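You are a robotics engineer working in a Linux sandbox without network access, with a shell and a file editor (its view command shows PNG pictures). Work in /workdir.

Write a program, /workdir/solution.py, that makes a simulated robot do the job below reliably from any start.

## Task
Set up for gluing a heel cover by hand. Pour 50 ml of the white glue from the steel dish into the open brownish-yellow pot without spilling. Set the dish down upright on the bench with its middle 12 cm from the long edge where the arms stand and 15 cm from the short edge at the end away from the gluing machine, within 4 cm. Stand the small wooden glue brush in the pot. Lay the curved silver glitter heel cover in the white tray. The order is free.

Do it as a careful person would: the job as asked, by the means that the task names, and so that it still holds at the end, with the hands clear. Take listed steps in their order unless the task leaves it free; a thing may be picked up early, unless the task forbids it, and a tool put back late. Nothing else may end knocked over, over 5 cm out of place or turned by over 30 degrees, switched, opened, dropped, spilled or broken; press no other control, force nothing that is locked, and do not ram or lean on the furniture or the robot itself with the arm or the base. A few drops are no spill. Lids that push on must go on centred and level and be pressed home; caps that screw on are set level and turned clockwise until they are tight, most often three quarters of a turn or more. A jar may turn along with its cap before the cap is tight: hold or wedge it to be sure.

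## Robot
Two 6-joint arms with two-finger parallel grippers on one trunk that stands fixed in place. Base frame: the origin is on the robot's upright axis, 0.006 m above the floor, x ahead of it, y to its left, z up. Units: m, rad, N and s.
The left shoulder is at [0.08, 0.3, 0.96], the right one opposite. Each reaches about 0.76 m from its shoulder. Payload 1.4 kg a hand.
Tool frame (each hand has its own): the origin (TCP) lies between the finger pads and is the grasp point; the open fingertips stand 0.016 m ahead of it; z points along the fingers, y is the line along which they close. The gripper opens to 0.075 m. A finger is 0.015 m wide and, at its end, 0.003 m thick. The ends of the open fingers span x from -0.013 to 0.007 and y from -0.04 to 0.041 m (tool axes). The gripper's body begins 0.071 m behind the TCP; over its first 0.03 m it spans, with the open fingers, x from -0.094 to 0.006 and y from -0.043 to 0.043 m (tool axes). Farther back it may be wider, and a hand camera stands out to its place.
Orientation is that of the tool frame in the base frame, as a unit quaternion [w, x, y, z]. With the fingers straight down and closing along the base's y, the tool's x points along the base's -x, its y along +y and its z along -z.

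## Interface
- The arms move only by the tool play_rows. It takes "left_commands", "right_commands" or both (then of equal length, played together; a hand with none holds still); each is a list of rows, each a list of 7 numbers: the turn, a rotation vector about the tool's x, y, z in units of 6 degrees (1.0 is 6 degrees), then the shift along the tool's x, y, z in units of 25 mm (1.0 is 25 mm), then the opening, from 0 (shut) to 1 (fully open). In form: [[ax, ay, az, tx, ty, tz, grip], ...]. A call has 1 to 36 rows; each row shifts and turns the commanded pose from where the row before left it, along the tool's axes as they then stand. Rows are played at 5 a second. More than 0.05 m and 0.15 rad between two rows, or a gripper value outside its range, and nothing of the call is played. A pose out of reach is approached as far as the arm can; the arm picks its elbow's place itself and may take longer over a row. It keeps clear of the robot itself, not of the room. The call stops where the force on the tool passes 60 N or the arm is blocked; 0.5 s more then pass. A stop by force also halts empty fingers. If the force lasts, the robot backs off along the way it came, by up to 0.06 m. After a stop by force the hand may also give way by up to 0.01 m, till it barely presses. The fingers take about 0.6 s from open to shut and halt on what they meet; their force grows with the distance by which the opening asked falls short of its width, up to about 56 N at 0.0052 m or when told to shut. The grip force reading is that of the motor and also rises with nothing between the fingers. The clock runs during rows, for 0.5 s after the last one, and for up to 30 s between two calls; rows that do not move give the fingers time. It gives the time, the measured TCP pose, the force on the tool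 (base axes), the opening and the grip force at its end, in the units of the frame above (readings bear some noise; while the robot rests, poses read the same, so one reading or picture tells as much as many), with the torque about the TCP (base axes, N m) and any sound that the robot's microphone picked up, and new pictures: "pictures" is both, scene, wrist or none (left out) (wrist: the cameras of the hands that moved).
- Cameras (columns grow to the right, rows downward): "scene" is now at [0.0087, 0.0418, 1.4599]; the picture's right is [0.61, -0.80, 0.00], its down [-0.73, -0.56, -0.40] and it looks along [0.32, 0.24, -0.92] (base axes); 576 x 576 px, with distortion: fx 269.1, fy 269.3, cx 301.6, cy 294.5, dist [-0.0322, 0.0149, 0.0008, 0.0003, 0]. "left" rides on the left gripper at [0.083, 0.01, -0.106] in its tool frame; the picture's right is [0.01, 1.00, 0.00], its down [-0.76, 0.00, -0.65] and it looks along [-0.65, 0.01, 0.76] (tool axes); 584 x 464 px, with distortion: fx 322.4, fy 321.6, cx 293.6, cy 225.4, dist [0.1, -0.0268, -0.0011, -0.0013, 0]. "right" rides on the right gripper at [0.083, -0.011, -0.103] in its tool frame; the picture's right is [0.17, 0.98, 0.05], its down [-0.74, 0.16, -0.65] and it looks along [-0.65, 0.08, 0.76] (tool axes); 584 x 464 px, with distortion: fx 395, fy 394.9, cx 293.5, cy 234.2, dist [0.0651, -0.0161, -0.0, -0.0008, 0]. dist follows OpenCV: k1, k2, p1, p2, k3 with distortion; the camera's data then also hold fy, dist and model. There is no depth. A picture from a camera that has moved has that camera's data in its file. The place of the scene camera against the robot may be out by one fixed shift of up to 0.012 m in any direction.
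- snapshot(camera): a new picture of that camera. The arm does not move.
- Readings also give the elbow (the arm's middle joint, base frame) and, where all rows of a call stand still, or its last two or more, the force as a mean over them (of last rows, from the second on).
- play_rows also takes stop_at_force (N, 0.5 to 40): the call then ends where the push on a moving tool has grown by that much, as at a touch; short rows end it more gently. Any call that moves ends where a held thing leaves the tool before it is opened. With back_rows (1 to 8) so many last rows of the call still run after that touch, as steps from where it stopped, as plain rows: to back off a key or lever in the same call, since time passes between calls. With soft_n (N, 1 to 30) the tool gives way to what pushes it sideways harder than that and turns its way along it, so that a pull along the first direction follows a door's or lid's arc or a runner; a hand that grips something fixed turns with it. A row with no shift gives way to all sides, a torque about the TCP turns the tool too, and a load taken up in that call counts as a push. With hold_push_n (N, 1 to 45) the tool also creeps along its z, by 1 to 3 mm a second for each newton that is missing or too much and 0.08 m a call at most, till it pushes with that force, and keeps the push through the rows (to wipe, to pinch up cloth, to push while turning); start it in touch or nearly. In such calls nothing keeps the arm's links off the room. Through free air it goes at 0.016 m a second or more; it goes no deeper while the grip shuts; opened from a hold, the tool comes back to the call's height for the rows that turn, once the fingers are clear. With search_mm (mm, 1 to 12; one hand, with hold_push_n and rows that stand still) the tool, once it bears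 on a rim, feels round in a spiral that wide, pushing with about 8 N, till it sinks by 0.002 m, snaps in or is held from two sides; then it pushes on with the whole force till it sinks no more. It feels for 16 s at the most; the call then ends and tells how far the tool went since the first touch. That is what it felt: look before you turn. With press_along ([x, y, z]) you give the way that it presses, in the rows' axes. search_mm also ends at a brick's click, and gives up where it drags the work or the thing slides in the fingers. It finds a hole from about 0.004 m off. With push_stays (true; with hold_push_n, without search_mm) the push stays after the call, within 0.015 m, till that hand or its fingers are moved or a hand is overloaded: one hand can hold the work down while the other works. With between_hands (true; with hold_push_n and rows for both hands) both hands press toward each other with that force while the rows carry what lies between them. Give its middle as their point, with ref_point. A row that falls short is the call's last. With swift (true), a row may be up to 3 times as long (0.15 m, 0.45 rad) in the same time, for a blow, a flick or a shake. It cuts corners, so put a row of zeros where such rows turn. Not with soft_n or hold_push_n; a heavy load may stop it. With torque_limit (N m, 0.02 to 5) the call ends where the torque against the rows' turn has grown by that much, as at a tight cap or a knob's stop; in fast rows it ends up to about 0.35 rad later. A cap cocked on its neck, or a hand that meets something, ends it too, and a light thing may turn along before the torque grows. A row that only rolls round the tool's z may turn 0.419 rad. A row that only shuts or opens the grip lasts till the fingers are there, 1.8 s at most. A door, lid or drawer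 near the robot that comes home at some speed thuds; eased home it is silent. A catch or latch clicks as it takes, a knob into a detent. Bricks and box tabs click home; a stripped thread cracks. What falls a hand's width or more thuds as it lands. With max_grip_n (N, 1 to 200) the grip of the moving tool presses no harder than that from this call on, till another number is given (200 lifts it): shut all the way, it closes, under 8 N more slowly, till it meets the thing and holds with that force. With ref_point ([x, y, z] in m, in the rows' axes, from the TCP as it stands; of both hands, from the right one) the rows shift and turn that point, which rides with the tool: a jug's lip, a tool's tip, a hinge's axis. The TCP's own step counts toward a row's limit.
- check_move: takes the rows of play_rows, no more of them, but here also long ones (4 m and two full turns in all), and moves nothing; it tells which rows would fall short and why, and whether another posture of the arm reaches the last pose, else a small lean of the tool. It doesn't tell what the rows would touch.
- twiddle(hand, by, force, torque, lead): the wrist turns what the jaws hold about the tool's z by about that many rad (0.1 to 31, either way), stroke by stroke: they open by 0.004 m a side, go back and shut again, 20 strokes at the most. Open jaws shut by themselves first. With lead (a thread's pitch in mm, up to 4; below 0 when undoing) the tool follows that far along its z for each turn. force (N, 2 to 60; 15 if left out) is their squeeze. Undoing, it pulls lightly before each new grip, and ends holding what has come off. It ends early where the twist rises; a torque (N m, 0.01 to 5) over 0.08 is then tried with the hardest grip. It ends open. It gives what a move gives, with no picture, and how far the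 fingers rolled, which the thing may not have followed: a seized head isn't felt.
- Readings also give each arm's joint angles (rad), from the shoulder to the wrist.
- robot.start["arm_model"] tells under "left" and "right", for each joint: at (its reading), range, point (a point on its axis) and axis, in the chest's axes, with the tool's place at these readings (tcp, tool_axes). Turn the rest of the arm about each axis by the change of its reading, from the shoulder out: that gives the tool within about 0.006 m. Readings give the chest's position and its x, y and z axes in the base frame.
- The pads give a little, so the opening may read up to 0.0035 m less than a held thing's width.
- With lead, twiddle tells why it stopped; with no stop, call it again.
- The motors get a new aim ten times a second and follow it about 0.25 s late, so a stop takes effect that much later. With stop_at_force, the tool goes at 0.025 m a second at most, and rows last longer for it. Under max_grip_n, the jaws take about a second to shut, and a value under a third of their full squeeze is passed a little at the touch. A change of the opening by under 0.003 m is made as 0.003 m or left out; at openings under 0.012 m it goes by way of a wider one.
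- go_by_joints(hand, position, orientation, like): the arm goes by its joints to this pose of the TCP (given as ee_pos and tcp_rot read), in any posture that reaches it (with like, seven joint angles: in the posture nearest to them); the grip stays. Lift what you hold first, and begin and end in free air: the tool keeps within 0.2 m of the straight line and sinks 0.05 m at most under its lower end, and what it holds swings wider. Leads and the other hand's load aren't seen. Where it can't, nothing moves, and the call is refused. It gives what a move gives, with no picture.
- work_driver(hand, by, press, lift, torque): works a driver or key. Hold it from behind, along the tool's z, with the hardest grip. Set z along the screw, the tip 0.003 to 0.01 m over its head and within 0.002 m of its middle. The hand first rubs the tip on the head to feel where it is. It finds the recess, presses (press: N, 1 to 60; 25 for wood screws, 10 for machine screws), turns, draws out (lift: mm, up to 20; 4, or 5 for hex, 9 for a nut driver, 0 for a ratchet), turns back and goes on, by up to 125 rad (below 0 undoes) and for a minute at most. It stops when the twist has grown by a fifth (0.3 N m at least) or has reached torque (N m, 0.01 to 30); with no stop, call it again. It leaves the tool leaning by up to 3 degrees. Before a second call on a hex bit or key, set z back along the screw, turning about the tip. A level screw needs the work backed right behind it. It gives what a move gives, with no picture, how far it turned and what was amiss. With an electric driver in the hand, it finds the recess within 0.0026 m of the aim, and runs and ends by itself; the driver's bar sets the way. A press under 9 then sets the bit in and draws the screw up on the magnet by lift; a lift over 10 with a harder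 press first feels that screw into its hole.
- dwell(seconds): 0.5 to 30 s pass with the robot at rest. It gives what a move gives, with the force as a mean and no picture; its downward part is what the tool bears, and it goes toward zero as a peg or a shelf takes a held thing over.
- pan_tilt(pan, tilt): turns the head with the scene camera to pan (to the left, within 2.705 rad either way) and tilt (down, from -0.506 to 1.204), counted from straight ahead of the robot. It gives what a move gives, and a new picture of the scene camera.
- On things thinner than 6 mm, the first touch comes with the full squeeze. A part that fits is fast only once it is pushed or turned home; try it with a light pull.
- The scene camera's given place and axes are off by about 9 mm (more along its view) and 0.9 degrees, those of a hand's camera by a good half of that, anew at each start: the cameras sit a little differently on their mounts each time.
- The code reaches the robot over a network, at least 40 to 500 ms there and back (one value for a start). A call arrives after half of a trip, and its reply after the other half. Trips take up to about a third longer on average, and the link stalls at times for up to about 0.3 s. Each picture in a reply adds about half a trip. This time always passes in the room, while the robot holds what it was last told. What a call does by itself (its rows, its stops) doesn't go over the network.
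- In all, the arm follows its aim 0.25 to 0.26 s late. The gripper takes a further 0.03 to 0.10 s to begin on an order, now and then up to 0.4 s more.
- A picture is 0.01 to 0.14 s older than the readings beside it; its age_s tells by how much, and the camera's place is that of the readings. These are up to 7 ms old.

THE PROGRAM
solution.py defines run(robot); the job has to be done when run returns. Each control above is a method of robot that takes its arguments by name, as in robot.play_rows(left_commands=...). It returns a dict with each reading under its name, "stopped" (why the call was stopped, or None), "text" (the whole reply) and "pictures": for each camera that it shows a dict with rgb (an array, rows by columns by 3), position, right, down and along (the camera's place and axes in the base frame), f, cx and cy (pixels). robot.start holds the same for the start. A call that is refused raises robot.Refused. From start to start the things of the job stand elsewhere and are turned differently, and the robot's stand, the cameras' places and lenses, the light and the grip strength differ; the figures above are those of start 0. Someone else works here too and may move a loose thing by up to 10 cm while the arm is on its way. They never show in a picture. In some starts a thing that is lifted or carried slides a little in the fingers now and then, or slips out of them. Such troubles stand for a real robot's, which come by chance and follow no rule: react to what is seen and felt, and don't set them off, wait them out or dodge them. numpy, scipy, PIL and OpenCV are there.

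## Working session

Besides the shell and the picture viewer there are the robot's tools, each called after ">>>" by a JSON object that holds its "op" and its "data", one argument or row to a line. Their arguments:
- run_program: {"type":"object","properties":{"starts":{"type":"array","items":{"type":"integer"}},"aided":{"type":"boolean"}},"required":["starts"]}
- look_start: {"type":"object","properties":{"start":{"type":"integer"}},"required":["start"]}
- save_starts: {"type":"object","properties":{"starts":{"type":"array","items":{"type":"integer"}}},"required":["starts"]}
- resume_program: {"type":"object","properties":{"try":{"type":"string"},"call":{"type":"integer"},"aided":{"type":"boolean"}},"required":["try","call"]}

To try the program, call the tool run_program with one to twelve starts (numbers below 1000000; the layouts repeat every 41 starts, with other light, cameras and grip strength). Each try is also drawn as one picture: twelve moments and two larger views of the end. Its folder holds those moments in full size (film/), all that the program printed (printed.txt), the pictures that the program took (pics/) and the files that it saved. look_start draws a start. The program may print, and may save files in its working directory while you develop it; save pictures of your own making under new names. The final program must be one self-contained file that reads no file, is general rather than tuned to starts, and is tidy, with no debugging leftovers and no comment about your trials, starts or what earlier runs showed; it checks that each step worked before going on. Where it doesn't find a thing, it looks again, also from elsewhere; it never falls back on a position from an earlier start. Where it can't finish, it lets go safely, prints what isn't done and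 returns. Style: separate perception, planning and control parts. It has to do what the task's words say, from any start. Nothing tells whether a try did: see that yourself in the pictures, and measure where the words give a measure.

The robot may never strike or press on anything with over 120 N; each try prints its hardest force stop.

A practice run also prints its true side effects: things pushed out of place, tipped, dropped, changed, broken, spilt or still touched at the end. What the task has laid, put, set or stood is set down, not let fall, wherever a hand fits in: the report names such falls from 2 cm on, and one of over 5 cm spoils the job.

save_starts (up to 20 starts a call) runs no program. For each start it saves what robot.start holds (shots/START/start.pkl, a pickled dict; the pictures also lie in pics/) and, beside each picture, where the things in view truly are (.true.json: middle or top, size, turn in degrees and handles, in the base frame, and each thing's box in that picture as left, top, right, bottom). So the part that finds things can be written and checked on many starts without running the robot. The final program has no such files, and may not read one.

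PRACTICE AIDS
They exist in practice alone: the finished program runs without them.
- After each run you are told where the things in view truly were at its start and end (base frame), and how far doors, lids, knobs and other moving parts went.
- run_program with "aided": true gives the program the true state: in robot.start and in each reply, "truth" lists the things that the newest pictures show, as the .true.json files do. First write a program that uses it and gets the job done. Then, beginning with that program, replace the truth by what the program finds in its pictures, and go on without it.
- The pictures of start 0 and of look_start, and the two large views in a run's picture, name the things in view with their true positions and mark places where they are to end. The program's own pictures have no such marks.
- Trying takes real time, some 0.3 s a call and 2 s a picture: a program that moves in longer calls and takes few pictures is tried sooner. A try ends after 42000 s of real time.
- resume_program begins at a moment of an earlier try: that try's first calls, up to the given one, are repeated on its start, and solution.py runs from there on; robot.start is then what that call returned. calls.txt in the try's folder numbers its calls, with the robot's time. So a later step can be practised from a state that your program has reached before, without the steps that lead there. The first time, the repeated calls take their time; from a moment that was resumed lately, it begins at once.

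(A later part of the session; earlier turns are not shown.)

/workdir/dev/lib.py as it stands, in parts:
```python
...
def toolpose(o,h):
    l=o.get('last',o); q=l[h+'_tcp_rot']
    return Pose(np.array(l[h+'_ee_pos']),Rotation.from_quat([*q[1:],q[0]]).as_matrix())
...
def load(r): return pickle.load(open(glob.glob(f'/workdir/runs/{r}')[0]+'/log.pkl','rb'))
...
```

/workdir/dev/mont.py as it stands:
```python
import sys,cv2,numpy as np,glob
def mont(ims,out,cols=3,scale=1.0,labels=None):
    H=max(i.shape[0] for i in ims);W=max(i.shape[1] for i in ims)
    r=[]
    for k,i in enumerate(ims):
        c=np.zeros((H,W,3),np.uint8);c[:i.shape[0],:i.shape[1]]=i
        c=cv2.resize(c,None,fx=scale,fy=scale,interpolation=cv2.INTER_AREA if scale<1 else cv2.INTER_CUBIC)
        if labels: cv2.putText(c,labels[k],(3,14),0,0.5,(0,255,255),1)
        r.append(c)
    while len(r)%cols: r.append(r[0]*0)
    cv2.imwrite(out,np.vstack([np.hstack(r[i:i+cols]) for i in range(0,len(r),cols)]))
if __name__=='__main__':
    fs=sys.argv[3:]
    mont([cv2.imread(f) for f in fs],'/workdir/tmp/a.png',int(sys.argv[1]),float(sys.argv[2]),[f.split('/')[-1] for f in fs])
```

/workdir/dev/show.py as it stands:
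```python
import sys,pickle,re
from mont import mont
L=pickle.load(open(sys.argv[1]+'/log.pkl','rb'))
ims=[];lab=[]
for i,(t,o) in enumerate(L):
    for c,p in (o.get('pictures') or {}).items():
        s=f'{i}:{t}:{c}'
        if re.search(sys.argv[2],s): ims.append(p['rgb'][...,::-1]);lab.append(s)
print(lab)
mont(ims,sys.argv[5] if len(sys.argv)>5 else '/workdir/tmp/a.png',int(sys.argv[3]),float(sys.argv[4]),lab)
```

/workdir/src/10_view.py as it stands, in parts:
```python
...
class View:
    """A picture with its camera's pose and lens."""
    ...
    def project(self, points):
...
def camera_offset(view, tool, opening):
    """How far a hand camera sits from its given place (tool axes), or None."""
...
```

>>> {"op": "run_program", "data": {
  "starts": [0,6,22],
  "aided": true
}}

```text
start 0: the program ran to its end; ended at 141 s after 79 calls; force stops 0; side effects: glue dish is still touched; picture: runs/009_start0/film.png
truly, at the start (base frame, m): steel glue dish middle [0.611, -0.233, 0.782], turned -121.0 degrees; yellow glue pot middle [0.542, -0.084, 0.804], turned -79.0 degrees; bench back strip top [0.28, 0.101, 0.761], turned 140.0 degrees; glue brush middle [0.472, -0.185, 0.766], turned -56.0 degrees; long glitter heel cover middle [0.4, -0.012, 0.761], its own corners [[0.431, 0.014, 0.761], [0.4, 0.064, 0.761], [0.353, -0.071, 0.761], [0.408, -0.052, 0.761]], 100% lying open; white work tray middle [0.301, 0.126, 0.776], turned -163.0 degrees; rubber stamp middle [0.42, 0.22, 0.802], turned 125.0 degrees; batch card middle [0.306, 0.322, 0.769], turned 149.0 degrees; glued block of batch cards middle [0.307, 0.316, 0.766], turned 142.0 degrees; large shoe heel middle [0.498, 0.293, 0.774], turned 98.0 degrees; tally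 sheet middle [0.385, 0.437, 0.774], its own corners [[0.496, 0.457, 0.774], [0.402, 0.548, 0.774], [0.274, 0.416, 0.774], [0.368, 0.325, 0.773]], 100% lying open; tally book middle [0.396, 0.448, 0.768], turned 136.0 degrees; small shoe heel middle [0.496, 0.138, 0.77], turned -24.0 degrees; medium shoe heel middle [0.573, 0.193, 0.772], turned -131.0 degrees; yellow pull ring middle [0.298, 0.489, 0.763], turned 148.0 degrees; medium shoe heel middle [0.617, 0.338, 0.772], turned -98.0 degrees
truly, at the end (base frame, m): steel glue dish middle [0.522, -0.045, 0.895], turned -109.0 degrees; yellow glue pot middle [0.542, -0.084, 0.804], turned -79.0 degrees; bench back strip top [0.28, 0.101, 0.761], turned 140.0 degrees; glue brush middle [0.472, -0.185, 0.766], turned -56.0 degrees; long glitter heel cover middle [0.283, 0.123, 0.769], its own corners [[0.259, 0.138, 0.766], [0.227, 0.09, 0.765], [0.347, 0.113, 0.765], [0.301, 0.148, 0.766]], 98% lying open; white work tray middle [0.287, 0.122, 0.776], turned -163.0 degrees; large shoe heel middle [0.55, 0.087, 0.768], turned 143.0 degrees; medium shoe heel middle [0.608, 0.06, 0.768], turned 162.0 degrees; small shoe heel middle [0.496, 0.138, 0.77], turned -24.0 degrees; small shoe heel middle [0.666, -0.02, 0.77], turned 19.0 degrees; medium shoe heel middle [0.618, 0.112, 0.772], turned -21.0 degrees; medium shoe heel middle [0.682, -0.113, 0.77], turned 136.0 degrees; small shoe heel middle [0.671, 0.057, 0.77], turned -119.0 degrees; medium shoe heel middle [0.573, 0.193, 0.772], turned -131.0 degrees; rubber stamp middle [0.42, 0.22, 0.802], turned 125.0 degrees; large shoe heel middle [0.683, 0.145, 0.787], turned 121.0 degrees
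 z 14.1 Fz 3.5 M 0.17 g 60.0 0.1
[ 24   48.7] press_evenly None right lag [ 1.6  4.  26. ] z 11.8 Fz 11.0 M 0.03 g 60.0 0.1
[ 31   58.6] set_grip None right lag [ 3.1  5.9 26.2] z 12.0 Fz 12.1 M 0.13 g 2.4 55.9
[ 42   78.3] touch_down True right lag [-0.6  1.9  2.4] z 26.2 Fz 3.1 M -0.06 g 2.4 55.7
[ 47   83.9] set_grip None right lag [0.3 2.3 2.4] z 26.2 Fz 2.9 M -0.08 g 64.2 0.1
[ 50   88.5] note tray [0.276 0.141 0.782] d 0.33 yaw 18 size 1.010 score 0.83 err [-11.4  19.    6.3]
[ 50   88.5] ===== pouring 50 ml of glue into the pot
     droop [-0.6 -1.1  0. ]
[ 52   92.1] note pot [ 0.542 -0.072  0.815] d 0.24 sup 0.85 err [-0.2 11.7 10.9]
     droop [-2.4 -3.9  0. ]
[ 54   98.6] note dish [ 0.608 -0.232  0.781] d 0.22 sup 0.91 lev 25.3 ml 72.9 shore 0.75 err [-3.3  1.  -1.1]
     droop [ 0.4 -1.2  0. ]
[ 56  103.4] note pot [ 0.539 -0.079  0.806] d 0.36 sup 0.92 err [-2.8  4.8  1.7]
[ 56  103.4] watch offset [2.6 6.9 9.2] cam []
[ 56  103.4] plan_dish (1.26, 17, False) 0.9s
     droop [-2.4 -2.7  0. ]
[ 60  109.9] note dish [ 0.61  -0.228  0.785] d 0.19 sup 0.98 lev 24.7 ml 76.4 shore 0.54 err [-1.4  4.9  3. ]
     droop [-2.4 -2.7  0. ]
[ 63  113.9] note dish [ 0.61  -0.228  0.785] d 0.2 sup 0.98 lev 24.7 ml 76.2 shore 0.54 err [-1.5  4.9  3.3]
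     droop [-2.3 -2.9  0. ]
[ 65  116.8] note dish [ 0.61  -0.228  0.785] d 0.18 sup 0.95 lev 24.7 ml 76.5 shore 0.46 err [-1.2  4.9  2.9]
[ 71  126.4] set_grip None right lag [1.4 1.  0.9] z 39.3 Fz 1.2 M 0.03 g 4.5 55.6
[ 73  128.3] hold [-5.3 47.2 13.8] axis [ 0.0352 -0.0099  0.9993] sup 0.94 lev 24.5 ml 77.5 shore 0.35
[ 78  139.4] hold [-5.4 47.2 14. ] axis [0.0245 0.0185 0.9995] sup 0.91 lev 24.8 ml 75.4 shore 0.38
[ 79  139.4] pot displaced 10.8
[ 79  139.4] !! check_pot Moved the pot is not where it was
Traceback (most recent call last):
  File "solution.py", line 1911, in run
    try: job(r); r.tag = 'extra'; extra(G['w'])
         ~~~^^^
  File "solution.py", line 1833, in run
    step.do()
    ~~~~~~~^^
  File "solution.py", line 1868, in g
    try: o = f(*a, **k)
             ~^^^^^^^^^
  File "solution.py", line 1746, in do
    work.check_pot(self.in_hand.carried(arm.pose).hull(0.006))
    ~~~~~~~~~~~~~~^^^^^^^^^^^^^^^^^^^^^^^^^^^^^^^^^^^^^^^^^^^^
  File "solution.py", line 1868, in g
    try: o = f(*a, **k)
             ~^^^^^^^^^
  File "solution.py", line 1598, in check_pot
    raise Moved("the pot is not where it was")
<run_path>.Moved: the pot is not where it was
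wall 234 clock 139.4 calls 80

start 6: the program ran to its end; ended at 101 s after 59 calls; force stops 0; side effects: none; picture: runs/009_start6/film.png
truly, at the start (base frame, m): steel glue dish middle [0.576, -0.254, 0.774], turned -55.0 degrees; yellow glue pot middle [0.484, -0.145, 0.797], turned 115.0 degrees; bench back strip top [0.295, 0.016, 0.754], turned 130.0 degrees; glue brush middle [0.392, -0.262, 0.759], turned 94.0 degrees; long glitter heel cover middle [0.389, -0.114, 0.755], its own corners [[0.424, -0.094, 0.755], [0.403, -0.041, 0.754], [0.334, -0.163, 0.755], [0.391, -0.154, 0.754]], 100% lying open; white work tray middle [0.308, 0.082, 0.769], turned -54.0 degrees; tally sheet middle [0.454, 0.32, 0.767], its own corners [[0.565, 0.32, 0.767], [0.49, 0.424, 0.767], [0.344, 0.32, 0.767], [0.418, 0.216, 0.766]], 100% lying open; tally book middle [0.468, 0.329, 0.761], turned 126.0 degrees; batch card middle [0.358, 0.224, 0.763], turned 139.0 degrees; glued block of batch cards middle [0.359, 0.218, 0.759], turned 132.0 degrees; yellow pull ring middle [0.38, 0.385, 0.756], turned 138.0 degrees; glue pot lid middle [0.386, 0.454, 0.758], turned 130.0 degrees; rubber stamp middle [0.455, 0.091, 0.794], turned 108.0 degrees; large shoe heel middle [0.541, 0.142, 0.766], turned 52.0 degrees; medium shoe heel middle [0.617, 0.357, 0.765], turned 50.0 degrees; large shoe heel middle [0.642, 0.29, 0.78], turned 106.0 degrees
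truly, at the end (base frame, m): steel glue dish middle [0.576, -0.254, 0.774], turned -55.0 degrees; yellow glue pot middle [0.43, -0.087, 0.797], turned 116.0 degrees; bench back strip top [0.295, 0.016, 0.754], turned 130.0 degrees; glue brush middle [0.392, -0.262, 0.759], turned 94.0 degrees; long glitter heel cover middle [0.311, 0.077, 0.763], its own corners [[0.309, 0.109, 0.759], [0.254, 0.094, 0.758], [0.33, 0.02, 0.761], [0.341, 0.076, 0.759]], 98% lying open; white work tray middle [0.308, 0.082, 0.769], turned -54.0 degrees; medium shoe heel middle [0.677, -0.309, 0.763], turned 144.0 degrees; small shoe heel middle [0.671, -0.194, 0.763], turned -13.0 degrees; medium shoe heel middle [0.603, -0.081, 0.761], turned 151.0 degrees; small shoe heel middle [0.679, -0.11, 0.763], turned -103.0 degrees; large shoe heel middle [0.551, -0.045, 0.762], turned 133.0 degrees; rubber stamp middle [0.455, 0.091, 0.794], turned 108.0 degrees; small shoe heel middle [0.535, 0.028, 0.763], turned -38.0 degrees; scorched heel middle [0.833, -0.307, 0.767], turned 30.0 degrees; medium shoe heel middle [0.614, -0.002, 0.765], turned -5.0 degrees; large shoe heel middle [0.69, -0.013, 0.78], turned 111.0 degrees
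 note dish [ 0.571 -0.263  0.783] d 0.41 sup 1.00 lev 23.6 ml 76.5 shore 0.68 err [-5.4 -8.6  8.6]
     droop [-0.1  0.6  0. ]
[  7   17.9] note dish [ 0.572 -0.258  0.776] d 0.22 sup 0.99 lev 23.5 ml 76.9 shore 0.85 err [-3.7 -4.3  1.5]
[  7   17.9] scale 1.0034 true 1.0 head [1.5 5.5 1.5] cam [[-7.8, 6.0, 5.7]] goal [ 0.6346 -0.4261  0.7553]
[  7   17.9] ===== laying the heel cover in the tray
[  7   17.9] plan_cover (0.51, 19, False) 0.0s
[  7   17.9] plan_cover (0.81, 19, False) 0.0s
[  9   22.2] note tray [0.31  0.071 0.77 ] d 0.33 yaw 124 size 0.995 score 0.84 err [  2.  -11.2   1.4]
[ 11   25.6] note heel cover [ 0.396 -0.12   0.756] d 0.26 yaw -120 size 0.976 score 0.77 err [ 7.3 -5.8  1.3]
[ 11   25.6] plan_cover (0.51, 19, False) 0.0s
[ 15   31.1] note heel cover [ 0.396 -0.12   0.756] d 0.15 yaw -121 size 0.984 score 0.84 err [ 7.  -6.5  1.3]
[ 19   36.7] touch_down True right lag [0.3 0.3 2.3] z 15.6 Fz 3.3 M 0.08 g 60.1 0.0
[ 25   43.7] press_evenly None right lag [ 6.3  1.6 26.6] z 13.9 Fz 18.4 M 0.06 g 60.1 0.7
[ 32   57.6] set_grip None right lag [17.8  4.3 26.3] z 13.6 Fz 14.9 M -0.01 g 2.4 25.4
[ 45   75.3] touch_down True right lag [1.1 1.9 2.3] z 23.6 Fz 0.7 M 0.04 g 2.4 25.1
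[ 50   84.2] set_grip None right lag [-0.3 -0.3  2. ] z 23.3 Fz 0.4 M 0.02 g 64.5 0.1
[ 53   89.1] note tray [0.309 0.07  0.77 ] d 0.33 yaw 124 size 0.995 score 0.84 err [  1.3 -11.8   1.4]
[ 53   89.1] ===== pouring 50 ml of glue into the pot
     droop [1.9 2.5 0. ]
[ 55   91.7] note pot [ 0.488 -0.154  0.8  ] d 0.24 sup 0.79 err [ 3.6 -8.9  3.1]
     droop [0.6 2.5 0. ]
[ 57   96.3] note dish [ 0.578 -0.257  0.777] d 0.21 sup 0.91 lev 23.3 ml 77.3 shore 0.70 err [ 1.9 -2.6  3.4]
     droop [-0.6  3.4  0. ]
[ 59  100.8] note pot [ 0.426 -0.085  0.809] d 0.3 sup 0.88 err [-4.4  1.9 12. ]
[ 59  100.8] !! watch_pot Moved the pot is not where it was
Traceback (most recent call last):
  File "solution.py", line 1911, in run
    try: job(r); r.tag = 'extra'; extra(G['w'])
         ~~~^^^
  File "solution.py", line 1833, in run
    step.do()
    ~~~~~~~^^
  File "solution.py", line 1868, in g
    try: o = f(*a, **k)
             ~^^^^^^^^^
  File "solution.py", line 1733, in do
    work.watch_pot()
    ~~~~~~~~~~~~~~^^
  File "solution.py", line 1868, in g
    try: o = f(*a, **k)
             ~^^^^^^^^^
  File "solution.py", line 1585, in watch_pot
    raise Moved("the pot is not where it was")
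<run_path>.Moved: the pot is not where it was
wall 153 clock 100.8 calls 60

start 22: the program ran to its end; ended at 132 s after 83 calls; force stops 0; side effects: spilled 18 ml or g; glue dish was dropped, not set down; something was spilt; picture: runs/009_start22/film.png
truly, at the start (base frame, m): steel glue dish middle [0.402, -0.297, 0.77], turned 95.0 degrees; yellow glue pot middle [0.378, -0.191, 0.792], turned -81.0 degrees; bench back strip top [0.313, 0.136, 0.75], turned 95.0 degrees; glue brush middle [0.274, -0.315, 0.754], turned 36.0 degrees; long glitter heel cover middle [0.318, -0.024, 0.75], its own corners [[0.358, -0.028, 0.75], [0.37, 0.028, 0.75], [0.245, -0.033, 0.75], [0.296, -0.057, 0.75]], 100% lying open; white work tray middle [0.292, 0.231, 0.765], turned -147.0 degrees; batch card middle [0.484, 0.272, 0.759], turned 104.0 degrees; glued block of batch cards middle [0.48, 0.267, 0.755], turned 97.0 degrees; medium shoe heel middle [0.5, -0.324, 0.761], turned 52.0 degrees; small shoe heel middle [0.549, -0.248, 0.759], turned -103.0 degrees; small shoe heel middle [0.515, -0.177, 0.759], turned -105.0 degrees; rubber stamp middle [0.483, 0.113, 0.79], turned 91.0 degrees; medium shoe heel middle [0.512, -0.12, 0.76], turned 116.0 degrees; tally sheet middle [0.617, 0.297, 0.763], its own corners [[0.709, 0.234, 0.762], [0.706, 0.362, 0.762], [0.526, 0.359, 0.762], [0.529, 0.231, 0.762]], 100% lying open; green scrap tray middle [0.573, -0.436, 0.769], turned 82.0 degrees; yellow pull ring middle [0.593, 0.393, 0.752], turned 103.0 degrees
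truly, at the end (base frame, m): steel glue dish middle [0.333, -0.278, 0.775], turned 82.0 degrees; yellow glue pot middle [0.378, -0.191, 0.792], turned -81.0 degrees; bench back strip top [0.313, 0.136, 0.75], turned 95.0 degrees; glue brush middle [0.27, -0.315, 0.754], turned 36.0 degrees; long glitter heel cover middle [0.284, 0.227, 0.758], its own corners [[0.315, 0.224, 0.754], [0.314, 0.281, 0.754], [0.222, 0.215, 0.756], [0.276, 0.196, 0.754]], 100% lying open; white work tray middle [0.292, 0.231, 0.765], turned -147.0 degrees; medium shoe heel middle [0.5, -0.324, 0.761], turned 52.0 degrees; small shoe heel middle [0.515, -0.177, 0.759], turned -105.0 degrees; small shoe heel middle [0.549, -0.248, 0.759], turned -103.0 degrees; medium shoe heel middle [0.512, -0.12, 0.76], turned 116.0 degrees; scorched heel middle [0.577, -0.409, 0.763], turned -18.0 degrees; large shoe heel middle [0.49, -0.059, 0.757], turned 98.0 degrees; green scrap tray middle [0.573, -0.436, 0.769], turned 82.0 degrees; scorched heel middle [0.569, -0.464, 0.763], turned 172.0 degrees; medium shoe heel middle [0.555, -0.089, 0.761], turned -66.0 degrees; small shoe heel middle [0.5, -0.004, 0.759], turned -60.0 degrees
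38  -0.187  0.797] d 0.25 sup 0.83 err [1.7 4.  5. ]
     droop [ 1.4 -2.6  0. ]
[ 59   96.0] note dish [ 0.402 -0.3    0.773] d 0.21 sup 0.95 lev 22.4 ml 84.1 shore 0.85 err [ 0.1 -2.6  2.5]
     droop [-1.1  0.   0. ]
[ 61  100.8] note pot [ 0.382 -0.189  0.79 ] d 0.35 sup 0.93 err [ 4.5  2.5 -1.9]
[ 61  100.8] watch offset [ 5.1 -4.  -0.8] cam [[-5.3, 1.8, 6.2], [-5.4, 1.7, 6.6], [-5.3, 1.8, 6.2]]
[ 61  100.8] plan_dish (0.3, 17, False) 1.4s
     droop [ 1.2 -3.1  0. ]
[ 65  108.1] note dish [ 0.401 -0.299  0.778] d 0.2 sup 0.92 lev 21.8 ml 87.9 shore 0.51 err [-0.9 -1.8  7.6]
     droop [ 1.2 -2.9  0. ]
[ 69  112.7] note dish [ 0.401 -0.3    0.778] d 0.2 sup 0.92 lev 21.7 ml 88.3 shore 0.52 err [-0.9 -2.6  8.2]
     droop [ 1.7 -2.7  0. ]
[ 72  116.4] note dish [ 0.401 -0.301  0.778] d 0.18 sup 0.84 lev 21.7 ml 88.5 shore 0.47 err [-1.  -3.8  8. ]
[ 79  125.4] set_grip None right lag [ 1.8 -0.5  0.3] z 51.2 Fz 0.8 M 0.05 g 4.8 54.3
[ 81  127.1] hold [-4.6 45.6 12.3] axis [ 0.0224 -0.0244  0.9995] sup 0.89 lev 21.5 ml 89.7 shore 0.33
[ 83  131.7] !! play Trouble the right arm stopped: stopped in row 9 (right hand): the held thing left the tool; the commanded pose is now the measured one
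Traceback (most recent call last):
  File "solution.py", line 1911, in run
    try: job(r); r.tag = 'extra'; extra(G['w'])
         ~~~^^^
  File "solution.py", line 1833, in run
    step.do()
    ~~~~~~~^^
  File "solution.py", line 1868, in g
    try: o = f(*a, **k)
             ~^^^^^^^^^
  File "solution.py", line 1743, in do
    self.carry(pour_pose(self.in_hand, pour, pot, 0.0).raised(0.015))
    ~~~~~~~~~~^^^^^^^^^^^^^^^^^^^^^^^^^^^^^^^^^^^^^^^^^^^^^^^^^^^^^^^
  File "solution.py", line 1708, in carry
    self.arm.follow(path[0], path[1:], end, speed=0.07, spin=0.35)
    ~~~~~~~~~~~~~~~^^^^^^^^^^^^^^^^^^^^^^^^^^^^^^^^^^^^^^^^^^^^^^^
  File "solution.py", line 1868, in g
    try: o = f(*a, **k)
             ~^^^^^^^^^
  File "solution.py", line 1363, in follow
    self.play(aims[1:] + aims[-1:] * round(wait / ROW_TIME))
    ~~~~~~~~~^^^^^^^^^^^^^^^^^^^^^^^^^^^^^^^^^^^^^^^^^^^^^^^
  File "solution.py", line 1868, in g
    try: o = f(*a, **k)
             ~^^^^^^^^^
  File "solution.py", line 1346, in play
    raise Trouble(f"the {self.side} arm stopped: {reply['stopped'] or 'out of reach'}")
<run_path>.Trouble: the right arm stopped: stopped in row 9 (right hand): the held thing left the tool; the commanded pose is now the measured one
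wall 247 clock 131.7 calls 84
```

```bash
cd /workdir/dev && head -32 ../runs/009_start0/printed.txt; echo; head -40 ../runs/009_start22/printed.txt; python - <<'E'
from lib import *
L=load('009_start22')
for i in range(73,85):
    t,o=L[i]; l=o['last']; print(i,o['control'],len(o['args'].get('right_commands',[])),l['clock'],l['right_ee_pos'],l['right_grip_width'],l['right_finger_force'],l['right_ft_force'],o['stopped'])
print(L[83][1]['text'])
E
python show.py ../runs/009_start22 'Pour' 4 0.75; python show.py ../runs/009_start0 'Pour|Lay' 4 0.75 /workdir/tmp/b.png
```

```text
[  3    7.1] note dish [ 0.598 -0.225  0.788] d 0.89 sup 0.98 lev 25.0 ml 71.9 shore 0.52 err [-12.6   7.6   6.1]
[  3    7.1] note pot [ 0.528 -0.078  0.811] d 0.79 sup 1.00 err [-14.2   6.5   6.6]
[  3    7.1] note heel cover [ 0.399 -0.008  0.768] d 0.79 yaw -110 size 1.017 score 0.83 err [-1.2  3.6  7.1]
[  3    7.1] note brush [ 0.462 -0.177  0.772] d 0.84 yaw -57 size 1.001 score 0.66 err [-10.    8.1   6.2]
[  3    7.1] note tray [0.295 0.133 0.783] d 0.74 yaw 16 size 1.000 score 0.71 err [-5.6  6.6  6.8]
     droop [-2.4 -2.7  0. ]
[  5   15.7] note dish [ 0.603 -0.222  0.792] d 0.42 sup 0.98 lev 25.5 ml 69.4 shore 0.67 err [-7.8 10.9 10.2]
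     droop [-1.8 -2.7  0. ]
[  7   19.1] note dish [ 0.609 -0.226  0.79 ] d 0.22 sup 1.00 lev 24.9 ml 72.5 shore 0.82 err [-1.9  7.3  7.8]
[  7   19.1] scale 1.034 true 1.0227 head [11.7 -0.2 -0.8] cam [[1.8, -0.1, 3.4], [1.8, -0.1, 3.4]] goal [ 0.7108 -0.2702  0.7663]
[  7   19.1] ===== laying the heel cover in the tray
[  7   19.1] plan_cover (0.21, 0, False) 0.0s
[  7   19.1] plan_cover (0.26, 10, False) 0.0s
[  9   24.0] note tray [0.291 0.145 0.782] d 0.33 yaw 17 size 1.011 score 0.79 err [-10.3  19.1   6.3]
[ 11   28.1] note heel cover [ 0.405 -0.003  0.767] d 0.27 yaw -107 size 0.997 score 0.79 err [5.1 8.6 6.3]
[ 11   28.1] plan_cover (0.2, 0, False) 0.0s
[ 15   34.6] note heel cover [ 0.406 -0.005  0.767] d 0.17 yaw -108 size 0.987 score 0.80 err [6.3 6.8 6.3]
[ 19   41.5] touch_down True right lag [1.5 2.  2.3] z 14.1 Fz 3.5 M 0.17 g 60.0 0.1
[ 24   48.7] press_evenly None right lag [ 1.6  4.  26. ] z 11.8 Fz 11.0 M 0.03 g 60.0 0.1
[ 31   58.6] set_grip None right lag [ 3.1  5.9 26.2] z 12.0 Fz 12.1 M 0.13 g 2.4 55.9
[ 42   78.3] touch_down True right lag [-0.6  1.9  2.4] z 26.2 Fz 3.1 M -0.06 g 2.4 55.7
[ 47   83.9] set_grip None right lag [0.3 2.3 2.4] z 26.2 Fz 2.9 M -0.08 g 64.2 0.1
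[ 50   88.5] note tray [0.276 0.141 0.782] d 0.33 yaw 18 size 1.010 score 0.83 err [-11.4  19.    6.3]
[ 50   88.5] ===== pouring 50 ml of glue into the pot
     droop [-0.6 -1.1  0. ]
[ 52   92.1] note pot [ 0.542 -0.072  0.815] d 0.24 sup 0.85 err [-0.2 11.7 10.9]
     droop [-2.4 -3.9  0. ]
[ 54   98.6] note dish [ 0.608 -0.232  0.781] d 0.22 sup 0.91 lev 25.3 ml 72.9 shore 0.75 err [-3.3  1.  -1.1]
     droop [ 0.4 -1.2  0. ]
[ 56  103.4] note pot [ 0.539 -0.079  0.806] d 0.36 sup 0.92 err [-2.8  4.8  1.7]
[ 56  103.4] watch offset [2.6 6.9 9.2] cam []
[ 56  103.4] plan_dish (1.26, 17, False) 0.9s

[  3    6.2] note dish [ 0.418 -0.283  0.766] d 0.83 sup 0.93 lev 22.9 ml 77.8 shore 0.53 err [16.4 13.5 -4. ]
[  3    6.2] note pot [ 0.393 -0.18   0.788] d 0.75 sup 0.98 err [15.5 11.2 -4.1]
[  3    6.2] note heel cover [ 0.339 -0.023  0.747] d 0.79 yaw -154 size 1.026 score 0.79 err [21.4  1.2 -3.4]
[  3    6.2] note brush [ 0.293 -0.301  0.751] d 0.82 yaw 37 size 0.997 score 0.69 err [19.1 14.1 -3.4]
[  3    6.2] note tray [0.309 0.237 0.76 ] d 0.79 yaw 33 size 1.027 score 0.82 err [17.5  6.  -4.5]
     droop [ 0.2 -3.1  0. ]
[  5   14.3] note dish [ 0.389 -0.29   0.773] d 0.4 sup 1.00 lev 22.9 ml 77.7 shore 0.77 err [-12.5   7.1   3.1]
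     droop [ 0.9 -3.   0. ]
[  7   18.6] note dish [ 0.403 -0.294  0.77 ] d 0.22 sup 0.91 lev 22.4 ml 80.6 shore 0.69 err [1.4 3.5 0.4]
[  7   18.6] scale 1.0094 true 1.0 head [-13.4 -10.1   0.7] cam [] goal [ 0.3581 -0.4092  0.7464]
[  7   18.6] ===== laying the heel cover in the tray
[  7   18.6] plan_cover (0.61, 0, False) 0.1s
[  7   18.6] plan_cover (0.0, 0, False) 0.0s
     droop [ 1.7 -1.5  0. ]
[  9   21.3] note pot [ 0.379 -0.187  0.797] d 0.23 sup 0.81 err [1.  4.3 5.1]
     droop [-1.3  0.3  0. ]
[ 12   28.4] note pot [ 0.371 -0.181  0.805] d 0.34 sup 0.91 err [-6.8  9.8 12.7]
[ 12   28.4] watch offset [ 7.9 -5.5 -7.7] cam []
[ 14   31.6] note tray [0.295 0.229 0.762] d 0.33 yaw 32 size 0.979 score 0.84 err [ 2.7 -2.2 -3.3]
[ 16   34.5] note heel cover [ 0.328 -0.031  0.747] d 0.27 yaw -155 size 0.999 score 0.84 err [10.2 -7.5 -2.6]
[ 16   34.5] plan_cover (0.0, 0, False) 0.0s
[ 20   39.0] note heel cover [ 0.33  -0.033  0.747] d 0.16 yaw -156 size 0.984 score 0.82 err [11.5 -9.1 -2.6]
[ 24   44.8] touch_down True left lag [-0.9  0.   2.1] z 14.3 Fz 3.1 M 0.09 g 59.9 0.0
[ 29   51.1] press_evenly None left lag [-0.4  0.1 26.3] z 12.5 Fz 11.7 M -0.08 g 59.9 0.0
[ 36   64.2] set_grip None left lag [ 0.9 -1.9 26.4] z 12.6 Fz 10.7 M 0.02 g 2.6 22.2
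[ 46   78.7] touch_down True left lag [ 1.7 -0.8  2.1] z 15.8 Fz 6.1 M 0.06 g 2.6 21.9
[ 51   83.2] set_grip None left lag [5.2 1.6 3.1] z 16.8 Fz 5.3 M 0.06 g 64.4 0.1
[ 54   87.8] note tray [0.294 0.228 0.762] d 0.33 yaw 32 size 0.978 score 0.84 err [ 1.5 -2.6 -3.3]
[ 54   87.8] ===== pouring 50 ml of glue into the pot
     droop [ 1.7 -1.4  0. ]
[ 57   93.4] note pot [ 0.38  -0.187  0.797] d 0.25 sup 0.83 err [1.7 4.  5. ]
     droop [ 1.4 -2.6  0. ]
[ 59   96.0] note dish [ 0.402 -0.3    0.773] d 0.21 sup 0.95 lev 22.4 ml 84.1 shore 0.85 err [ 0.1 -2.6  2.5]
     droop [-1.1  0.   0. ]
[ 61  100.8] note pot [ 0.382 -0.189  0.79 ] d 0.35 sup 0.93 err [ 4.5  2.5 -1.9]
[ 61  100.8] watch offset [ 5.1 -4.  -0.8] cam [[-5.3, 1.8, 6.2], [-5.4, 1.7, 6.6], [-5.3, 1.8, 6.2]]
[ 61  100.8] plan_dish (0.3, 17, False) 1.4s
     droop [ 1.2 -3.1  0. ]
[ 65  108.1] note dish [ 0.401 -0.299  0.778] d 0.2 sup 0.92 lev 21.8 ml 87.9 shore 0.51 err [-0.9 -1.8  7.6]
     droop [ 1.2 -2.9  0. ]
73 play_rows 5 119.4 [0.3486, -0.2881, 0.7948] 0.0285 0.0 [-1.4, 2.0, 2.2] None
74 play_rows 2 120.5 [0.3516, -0.2885, 0.7963] 0.0285 0.0 [-3.1, 0.9, 1.9] None
75 play_rows 1 121.6 [0.352, -0.288, 0.7966] 0.0215 0.0 [-1.3, 0.1, 0.4] None
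76 play_rows 1 122.5 [0.352, -0.2878, 0.7966] 0.0144 0.1 [-2.5, 0.2, -0.3] None
77 play_rows 1 123.4 [0.3532, -0.2881, 0.7971] 0.0067 0.1 [-0.3, 1.1, 0.6] None
78 play_rows 1 124.5 [0.354, -0.2882, 0.7976] 0.0048 54.1 [-0.8, 0.7, 0.7] None
79 play_rows 1 125.4 [0.354, -0.2882, 0.7976] 0.0048 54.3 [-1.3, 0.4, 0.8] None
80 play_rows 5 127.1 [0.344, -0.2871, 0.8181] 0.0048 53.8 [-0.8, 0.2, -3.8] None
81 snapshot 0 127.1 [0.344, -0.2871, 0.8181] 0.0048 53.8 [-0.8, 0.2, -3.8] None
82 play_rows 36 130.8 [0.3496, -0.2882, 0.8931] 0.0 41.2 [0.3, 0.3, 0.5] stopped in row 9 (right hand): the held thing left the tool; the commanded pose is now the measured one
83 go_by_joints 0 131.7 [0.3495, -0.2882, 0.8931] 0.0 41.7 [0.2, 0.6, -0.2] None
['57:PourGlue:right', '59:PourGlue:right', '61:PourGlue:left', '65:PourGlue:right', '69:PourGlue:right', '72:PourGlue:right', '81:PourGlue:right']
['9:LayCover:right', '11:LayCover:right', '15:LayCover:right', '34:LayCover:right', '38:LayCover:right', '43:LayCover:right', '50:LayCover:right', '52:PourGlue:right', '54:PourGlue:right', '56:PourGlue:left', '60:PourGlue:right', '63:PourGlue:right', '65:PourGlue:right', '73:PourGlue:right', '78:PourGlue:right', '79:PourGlue:left']Traceback (most recent call last):
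  File "<stdin>", line 4, in <module>
IndexError: list index out of range
```

View /workdir/tmp/a.png

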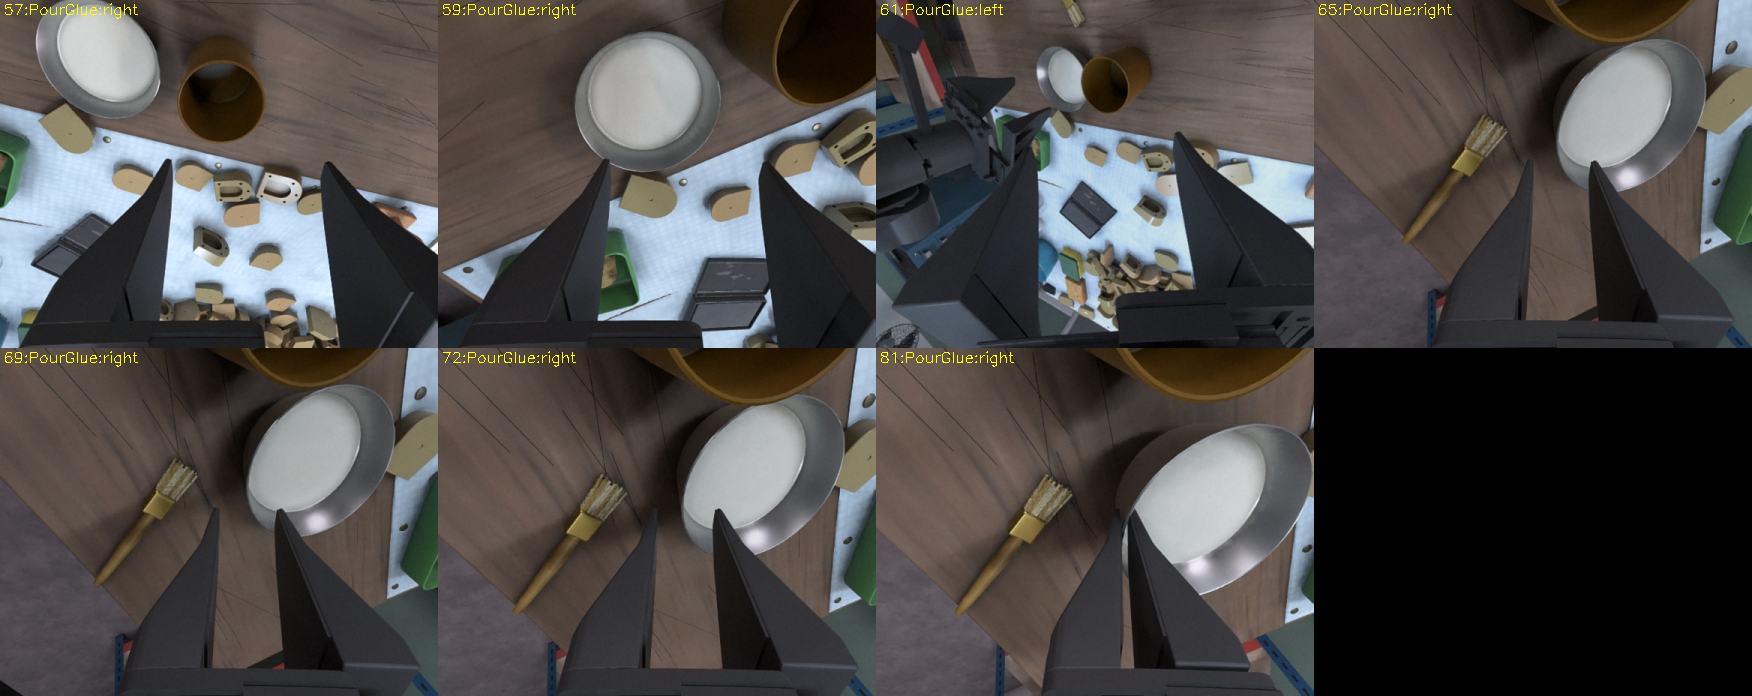

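View /workdir/tmp/b.png

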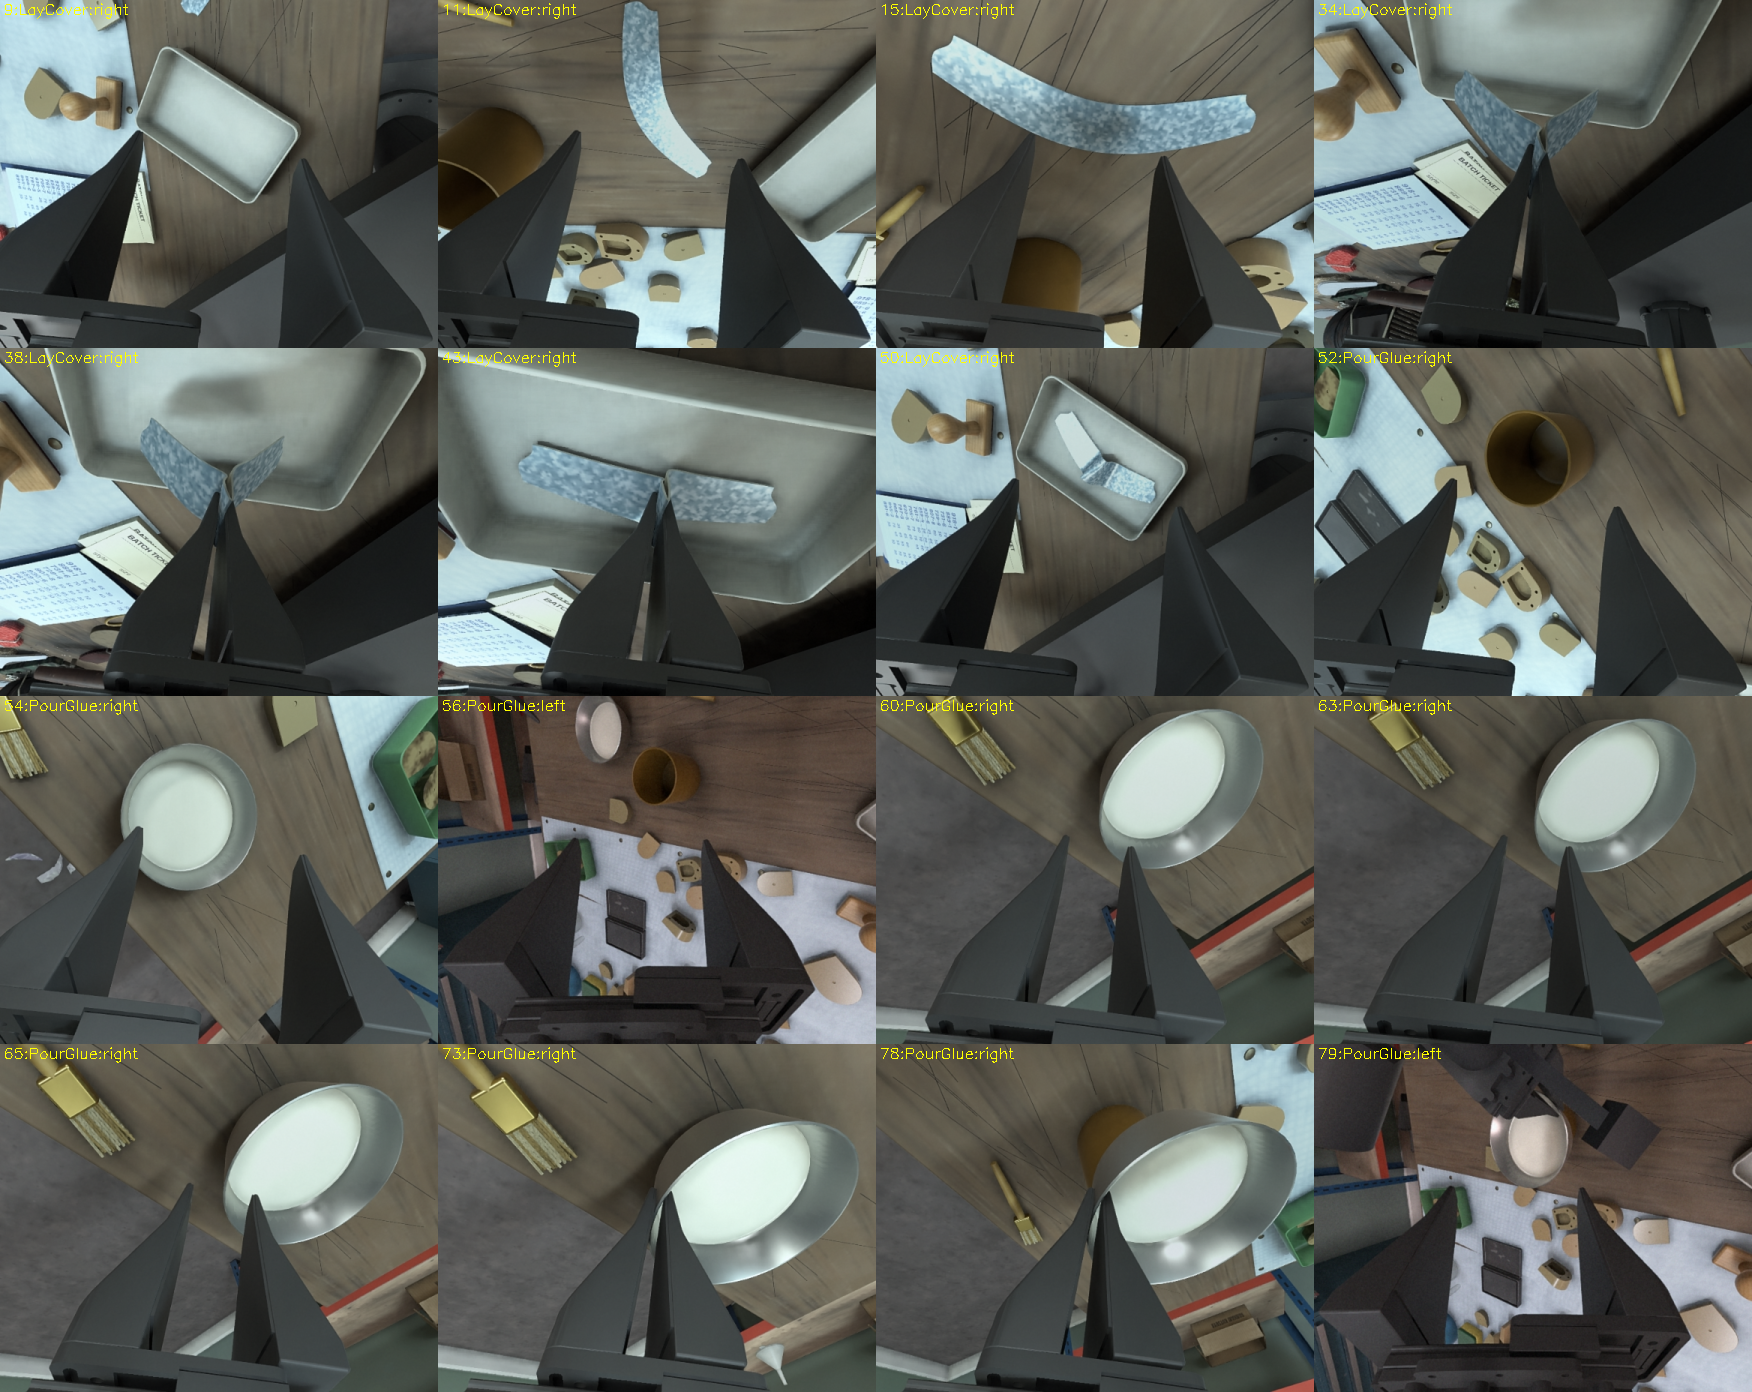

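```bash
cd /workdir/dev && sed -n '/dish/,$p' e2.py | head -30; cat > t_x.py <<'E'
from lib import *
ims=[]
for r,i in (('004_start28',16),('009_start0',73),('009_start22',81)):
    L=load(r); o=L[i][1]; v=View(o['pictures']['right']); tp=toolpose(o,'right')
    sh=[camera_offset(View(x['pictures']['right']),toolpose(x,'right'),x.get('last',x)['right_grip_width']) for t,x in L if 'right' in (x.get('pictures') or {}) and x.get('last',x)['right_grip_width']>.045]
    print(r,[None if s is None else (s*1000).round(1).tolist() for s in sh])
    c=v.project(tp.p); ims.append(cv2.resize(cv2.getRectSubPix(np.clip(v.rgb[...,::-1]*1.6,0,255).astype(np.uint8),(200,200),tuple(map(float,c))),None,fx=3,fy=3,interpolation=cv2.INTER_CUBIC))
    print([ (j,x['last']['right_grip_width'],x['last']['right_finger_force']) for j,(t,x) in enumerate(L) if i-3<j<i+12 and 'last' in x])
mont(ims,'/workdir/tmp/a.png',3,1,['a','b','c'])
E
python t_x.py; cat ../runs/004_start28/printed.txt | sed -n 12,24p; python -c "
import json;print([t for t in json.load(open('../shots/22/pics/000_scene.true.json'))['things'] if 'glue' in t['name']][:3])"
```

```text
    d = T['steel glue dish']; D = np.r_[d['centre'][:2], d['foot_top_z'][1]]; r = d['size'][1]/2
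    t = T['yellow glue pot']; P = np.r_[t['centre'][:2], t['foot_top_z'][1]]
    u = unit((P-D)*[1,1,0]); Rg = Rz(math.atan2(u[1], u[0])-math.pi/2) @ Rx(rad(17)) @ Ry(-rad(10)) @ DOWN
    pg = D - u*(r-.0005) - Rg[:,2]*0.002
    b.move(h, pg+OFF+[0,0,.16], E @ Rg, grip=0.35)
    b.move(h, pg+OFF-Rg[:,2]*.04, E @ Rg, hold=2, pictures='wrist', tag='pre')
    b.move(h, pg+OFF, E @ Rg, v=0.008, hold=2, pictures='wrist', tag='at')
    b.path(h, [], hold=3, grip=0, tag='shut', pictures='wrist')
    b.move(h, pg+OFF+[0,0,.12], v=0.008, hold=2, pictures='wrist', tag='lift')
    print(T['steel glue dish'])
    b.move('left', *watch_pose(b, 'left', P), grip=0, hold=2, pictures='wrist', tag='watch')
    lip0 = D + u*r; ax = np.cross(UP, u)
    def pose(th, hgt):
        Q = rot(ax*rad(th)); lip = P - u*0.012 + UP*hgt
        return lip + Q @ (pg-lip0) + OFF, E @ Q @ Rg
    b.path(h, [pose(0, .06)], v=0.008, hold=2, pictures='wrist', tag='over')
    for th in (15, 20, 23, 26, 29, 32, 35, 38):
        o = b.path(h, [pose(th, .035)], v=0.004, w=0.02, pictures='wrist', tag=f'pour{th}')
        b.call('snapshot', f'L{th}', camera='left')
        b.call('dwell', seconds=4)
        b.call('snapshot', f'L{th}b', camera='left')
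        o = b.call('dwell', seconds=15)
        b.call('snapshot', f'L{th}c', camera='left')
        print(T['steel glue dish'], T['yellow glue pot'], o.get('right_mean force'))
    b.path(h, [pose(15, .035), pose(0, .06)], v=0.008, w=.05, hold=2, pictures='wrist', tag='back')
    b.move(h, pg+OFF+[0,0,.11], v=0.008)
    b.move(h, pg+OFF-[0,0,.004], v=0.006, hold=2, pictures='wrist', tag='down')
    b.path(h, [], hold=3, grip=0.35, tag='open')
    b.move(h, pg+OFF-Rg[:,2]*.05, v=0.008, hold=2, pictures='wrist', tag='after')
    b.call('snapshot', 'Lend', camera='left')
004_start28 [None]
[(14, 0.026, 0.1), (15, 0.0019, 57.0), (16, 0.0019, 56.8), (17, 0.0019, 57.0), (18, 0.0019, 57.1), (19, 0.002, 57.7), (20, 0.002, 57.7), (21, 0.002, 57.0), (22, 0.002, 57.0), (23, 0.002, 57.1), (24, 0.002, 57.1), (25, 0.0021, 56.7), (26, 0.0021, 56.7), (27, 0.0021, 57.4)]
009_start0 [None, [1.9, -0.1, 3.5], [1.8, 0.1, 3.4], None, None, None, None, [1.3, -0.1, 3.1], None]
[(71, 0.0045, 55.6), (72, 0.0045, 56.1), (73, 0.0045, 56.1), (74, 0.0045, 55.8), (75, 0.0045, 55.1), (76, 0.0045, 56.4), (77, 0.0045, 55.7), (78, 0.0045, 55.7), (79, 0.0045, 55.7)]
009_start22 [[3.4, -3.1, -4.3], None, None, [4.1, -3.3, -4.4], [3.9, -3.8, -4.6], None]
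[(79, 0.0048, 54.3), (80, 0.0048, 53.8), (81, 0.0048, 53.8), (82, 0.0, 41.2), (83, 0.0, 41.7)]
           t=26.1 pos [ 0.3457 -0.005   0.9185] err mm [-0.1 -2.7 -4.5] deg [-1.   0.4 -0.1] F [-3.0, -3.3, -3.0] g 0.038 0.1 
{'name': 'long glitter heel cover', 'centre': [0.34, -0.003, 0.719], 'corners': [[0.278, -0.052, 0.719], [0.284, -0.061, 0.719], [0.388, 0.06, 0.719], [0.378, 0.065, 0.719]], 'top_z': 0.719, 'own_corners': [[0.376, 0.009, 0.719], [0.366, 0.063, 0.719], [0.278, -0.04, 0.719], [0.333, -0.041, 0.719]], 'lies_open': 1.0}
           t=30.5 pos [ 0.4326 -0.342   0.9261] err mm [ 0.4 -2.7  2.2] deg [-0.5 -0.3  0.5] F [-5.2, 1.7, -1.2] g 0.026 0.2 
pre        t=32.7 pos [ 0.4299 -0.3535  0.807 ] err mm [ 1.2 -1.3  5.4] deg [-0.6 -0.5 -0.1] F [-0.9, 1.8, 2.0] g 0.026 0.1 
at         t=35.1 pos [ 0.4351 -0.3453  0.7701] err mm [ 2.9 -6.   6.2] deg [-0.4 -0.7  0.1] F [-0.6, -0.8, 1.5] g 0.026 0.1 
shut       t=36.9 pos [ 0.4352 -0.3447  0.7698] err mm [ 3.  -5.4  5.9] deg [-0.2 -0.8  0.1] F [-0.2, -0.5, 2.0] g 0.0019 57.0 
lift       t=41.3 pos [ 0.4291 -0.3403  0.8751] err mm [-3.1 -1.  -8.8] deg [-0.1  1.2  0.1] F [0.0, 0.5, -3.5] g 0.0019 56.8 
{'name': 'steel glue dish', 'centre': [0.42, -0.284, 0.843], 'size': [0.101, 0.098, 0.04], 'yaw': -9.0, 'tilt': 1, 'foot_top_z': [0.821, 0.864]}
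(np.float64(0.9577096155375321), array([ 0.419 , -0.0733,  0.9398]), array([[-0.4933, -0.8471, -0.1976],
       [-0.6554,  0.5113, -0.5559],
       [ 0.572 , -0.1447, -0.8074]]))
watch      t=46.2 pos [ 0.4182 -0.0708  0.9425] err mm [-0.8  2.5  2.7] deg [ 0.5 -0.7 -0.2] F [-6.3, 2.9, -1.1] g 0.0 40.5 
over       t=50.0 pos [ 0.4052 -0.2545  0.8604] err mm [-1.9 -2.6 -6.5] deg [-0.4  1.   0.2] F [4.8, -1.3, -2.2] g 0.0019 57.1 
[{'name': 'steel glue dish', 'centre': [0.402, -0.297, 0.77], 'size': [0.104, 0.101, 0.041], 'yaw': 95.0, 'tilt': 0, 'foot_top_z': [0.75, 0.79], 'box': [339, 237, 372, 268]}, {'name': 'yellow glue pot', 'centre': [0.378, -0.191, 0.792], 'size': [0.074, 0.072, 0.085], 'yaw': -81.0, 'tilt': 0, 'foot_top_z': [0.75, 0.835], 'box': [311, 243, 340, 279]}, {'name': 'glue brush', 'centre': [0.274, -0.315, 0.754], 'size': [0.115, 0.019, 0.01], 'yaw': 36.0, 'tilt': 1, 'foot_top_z': [0.748, 0.761], 'box': [353, 277, 386, 304]}]
```

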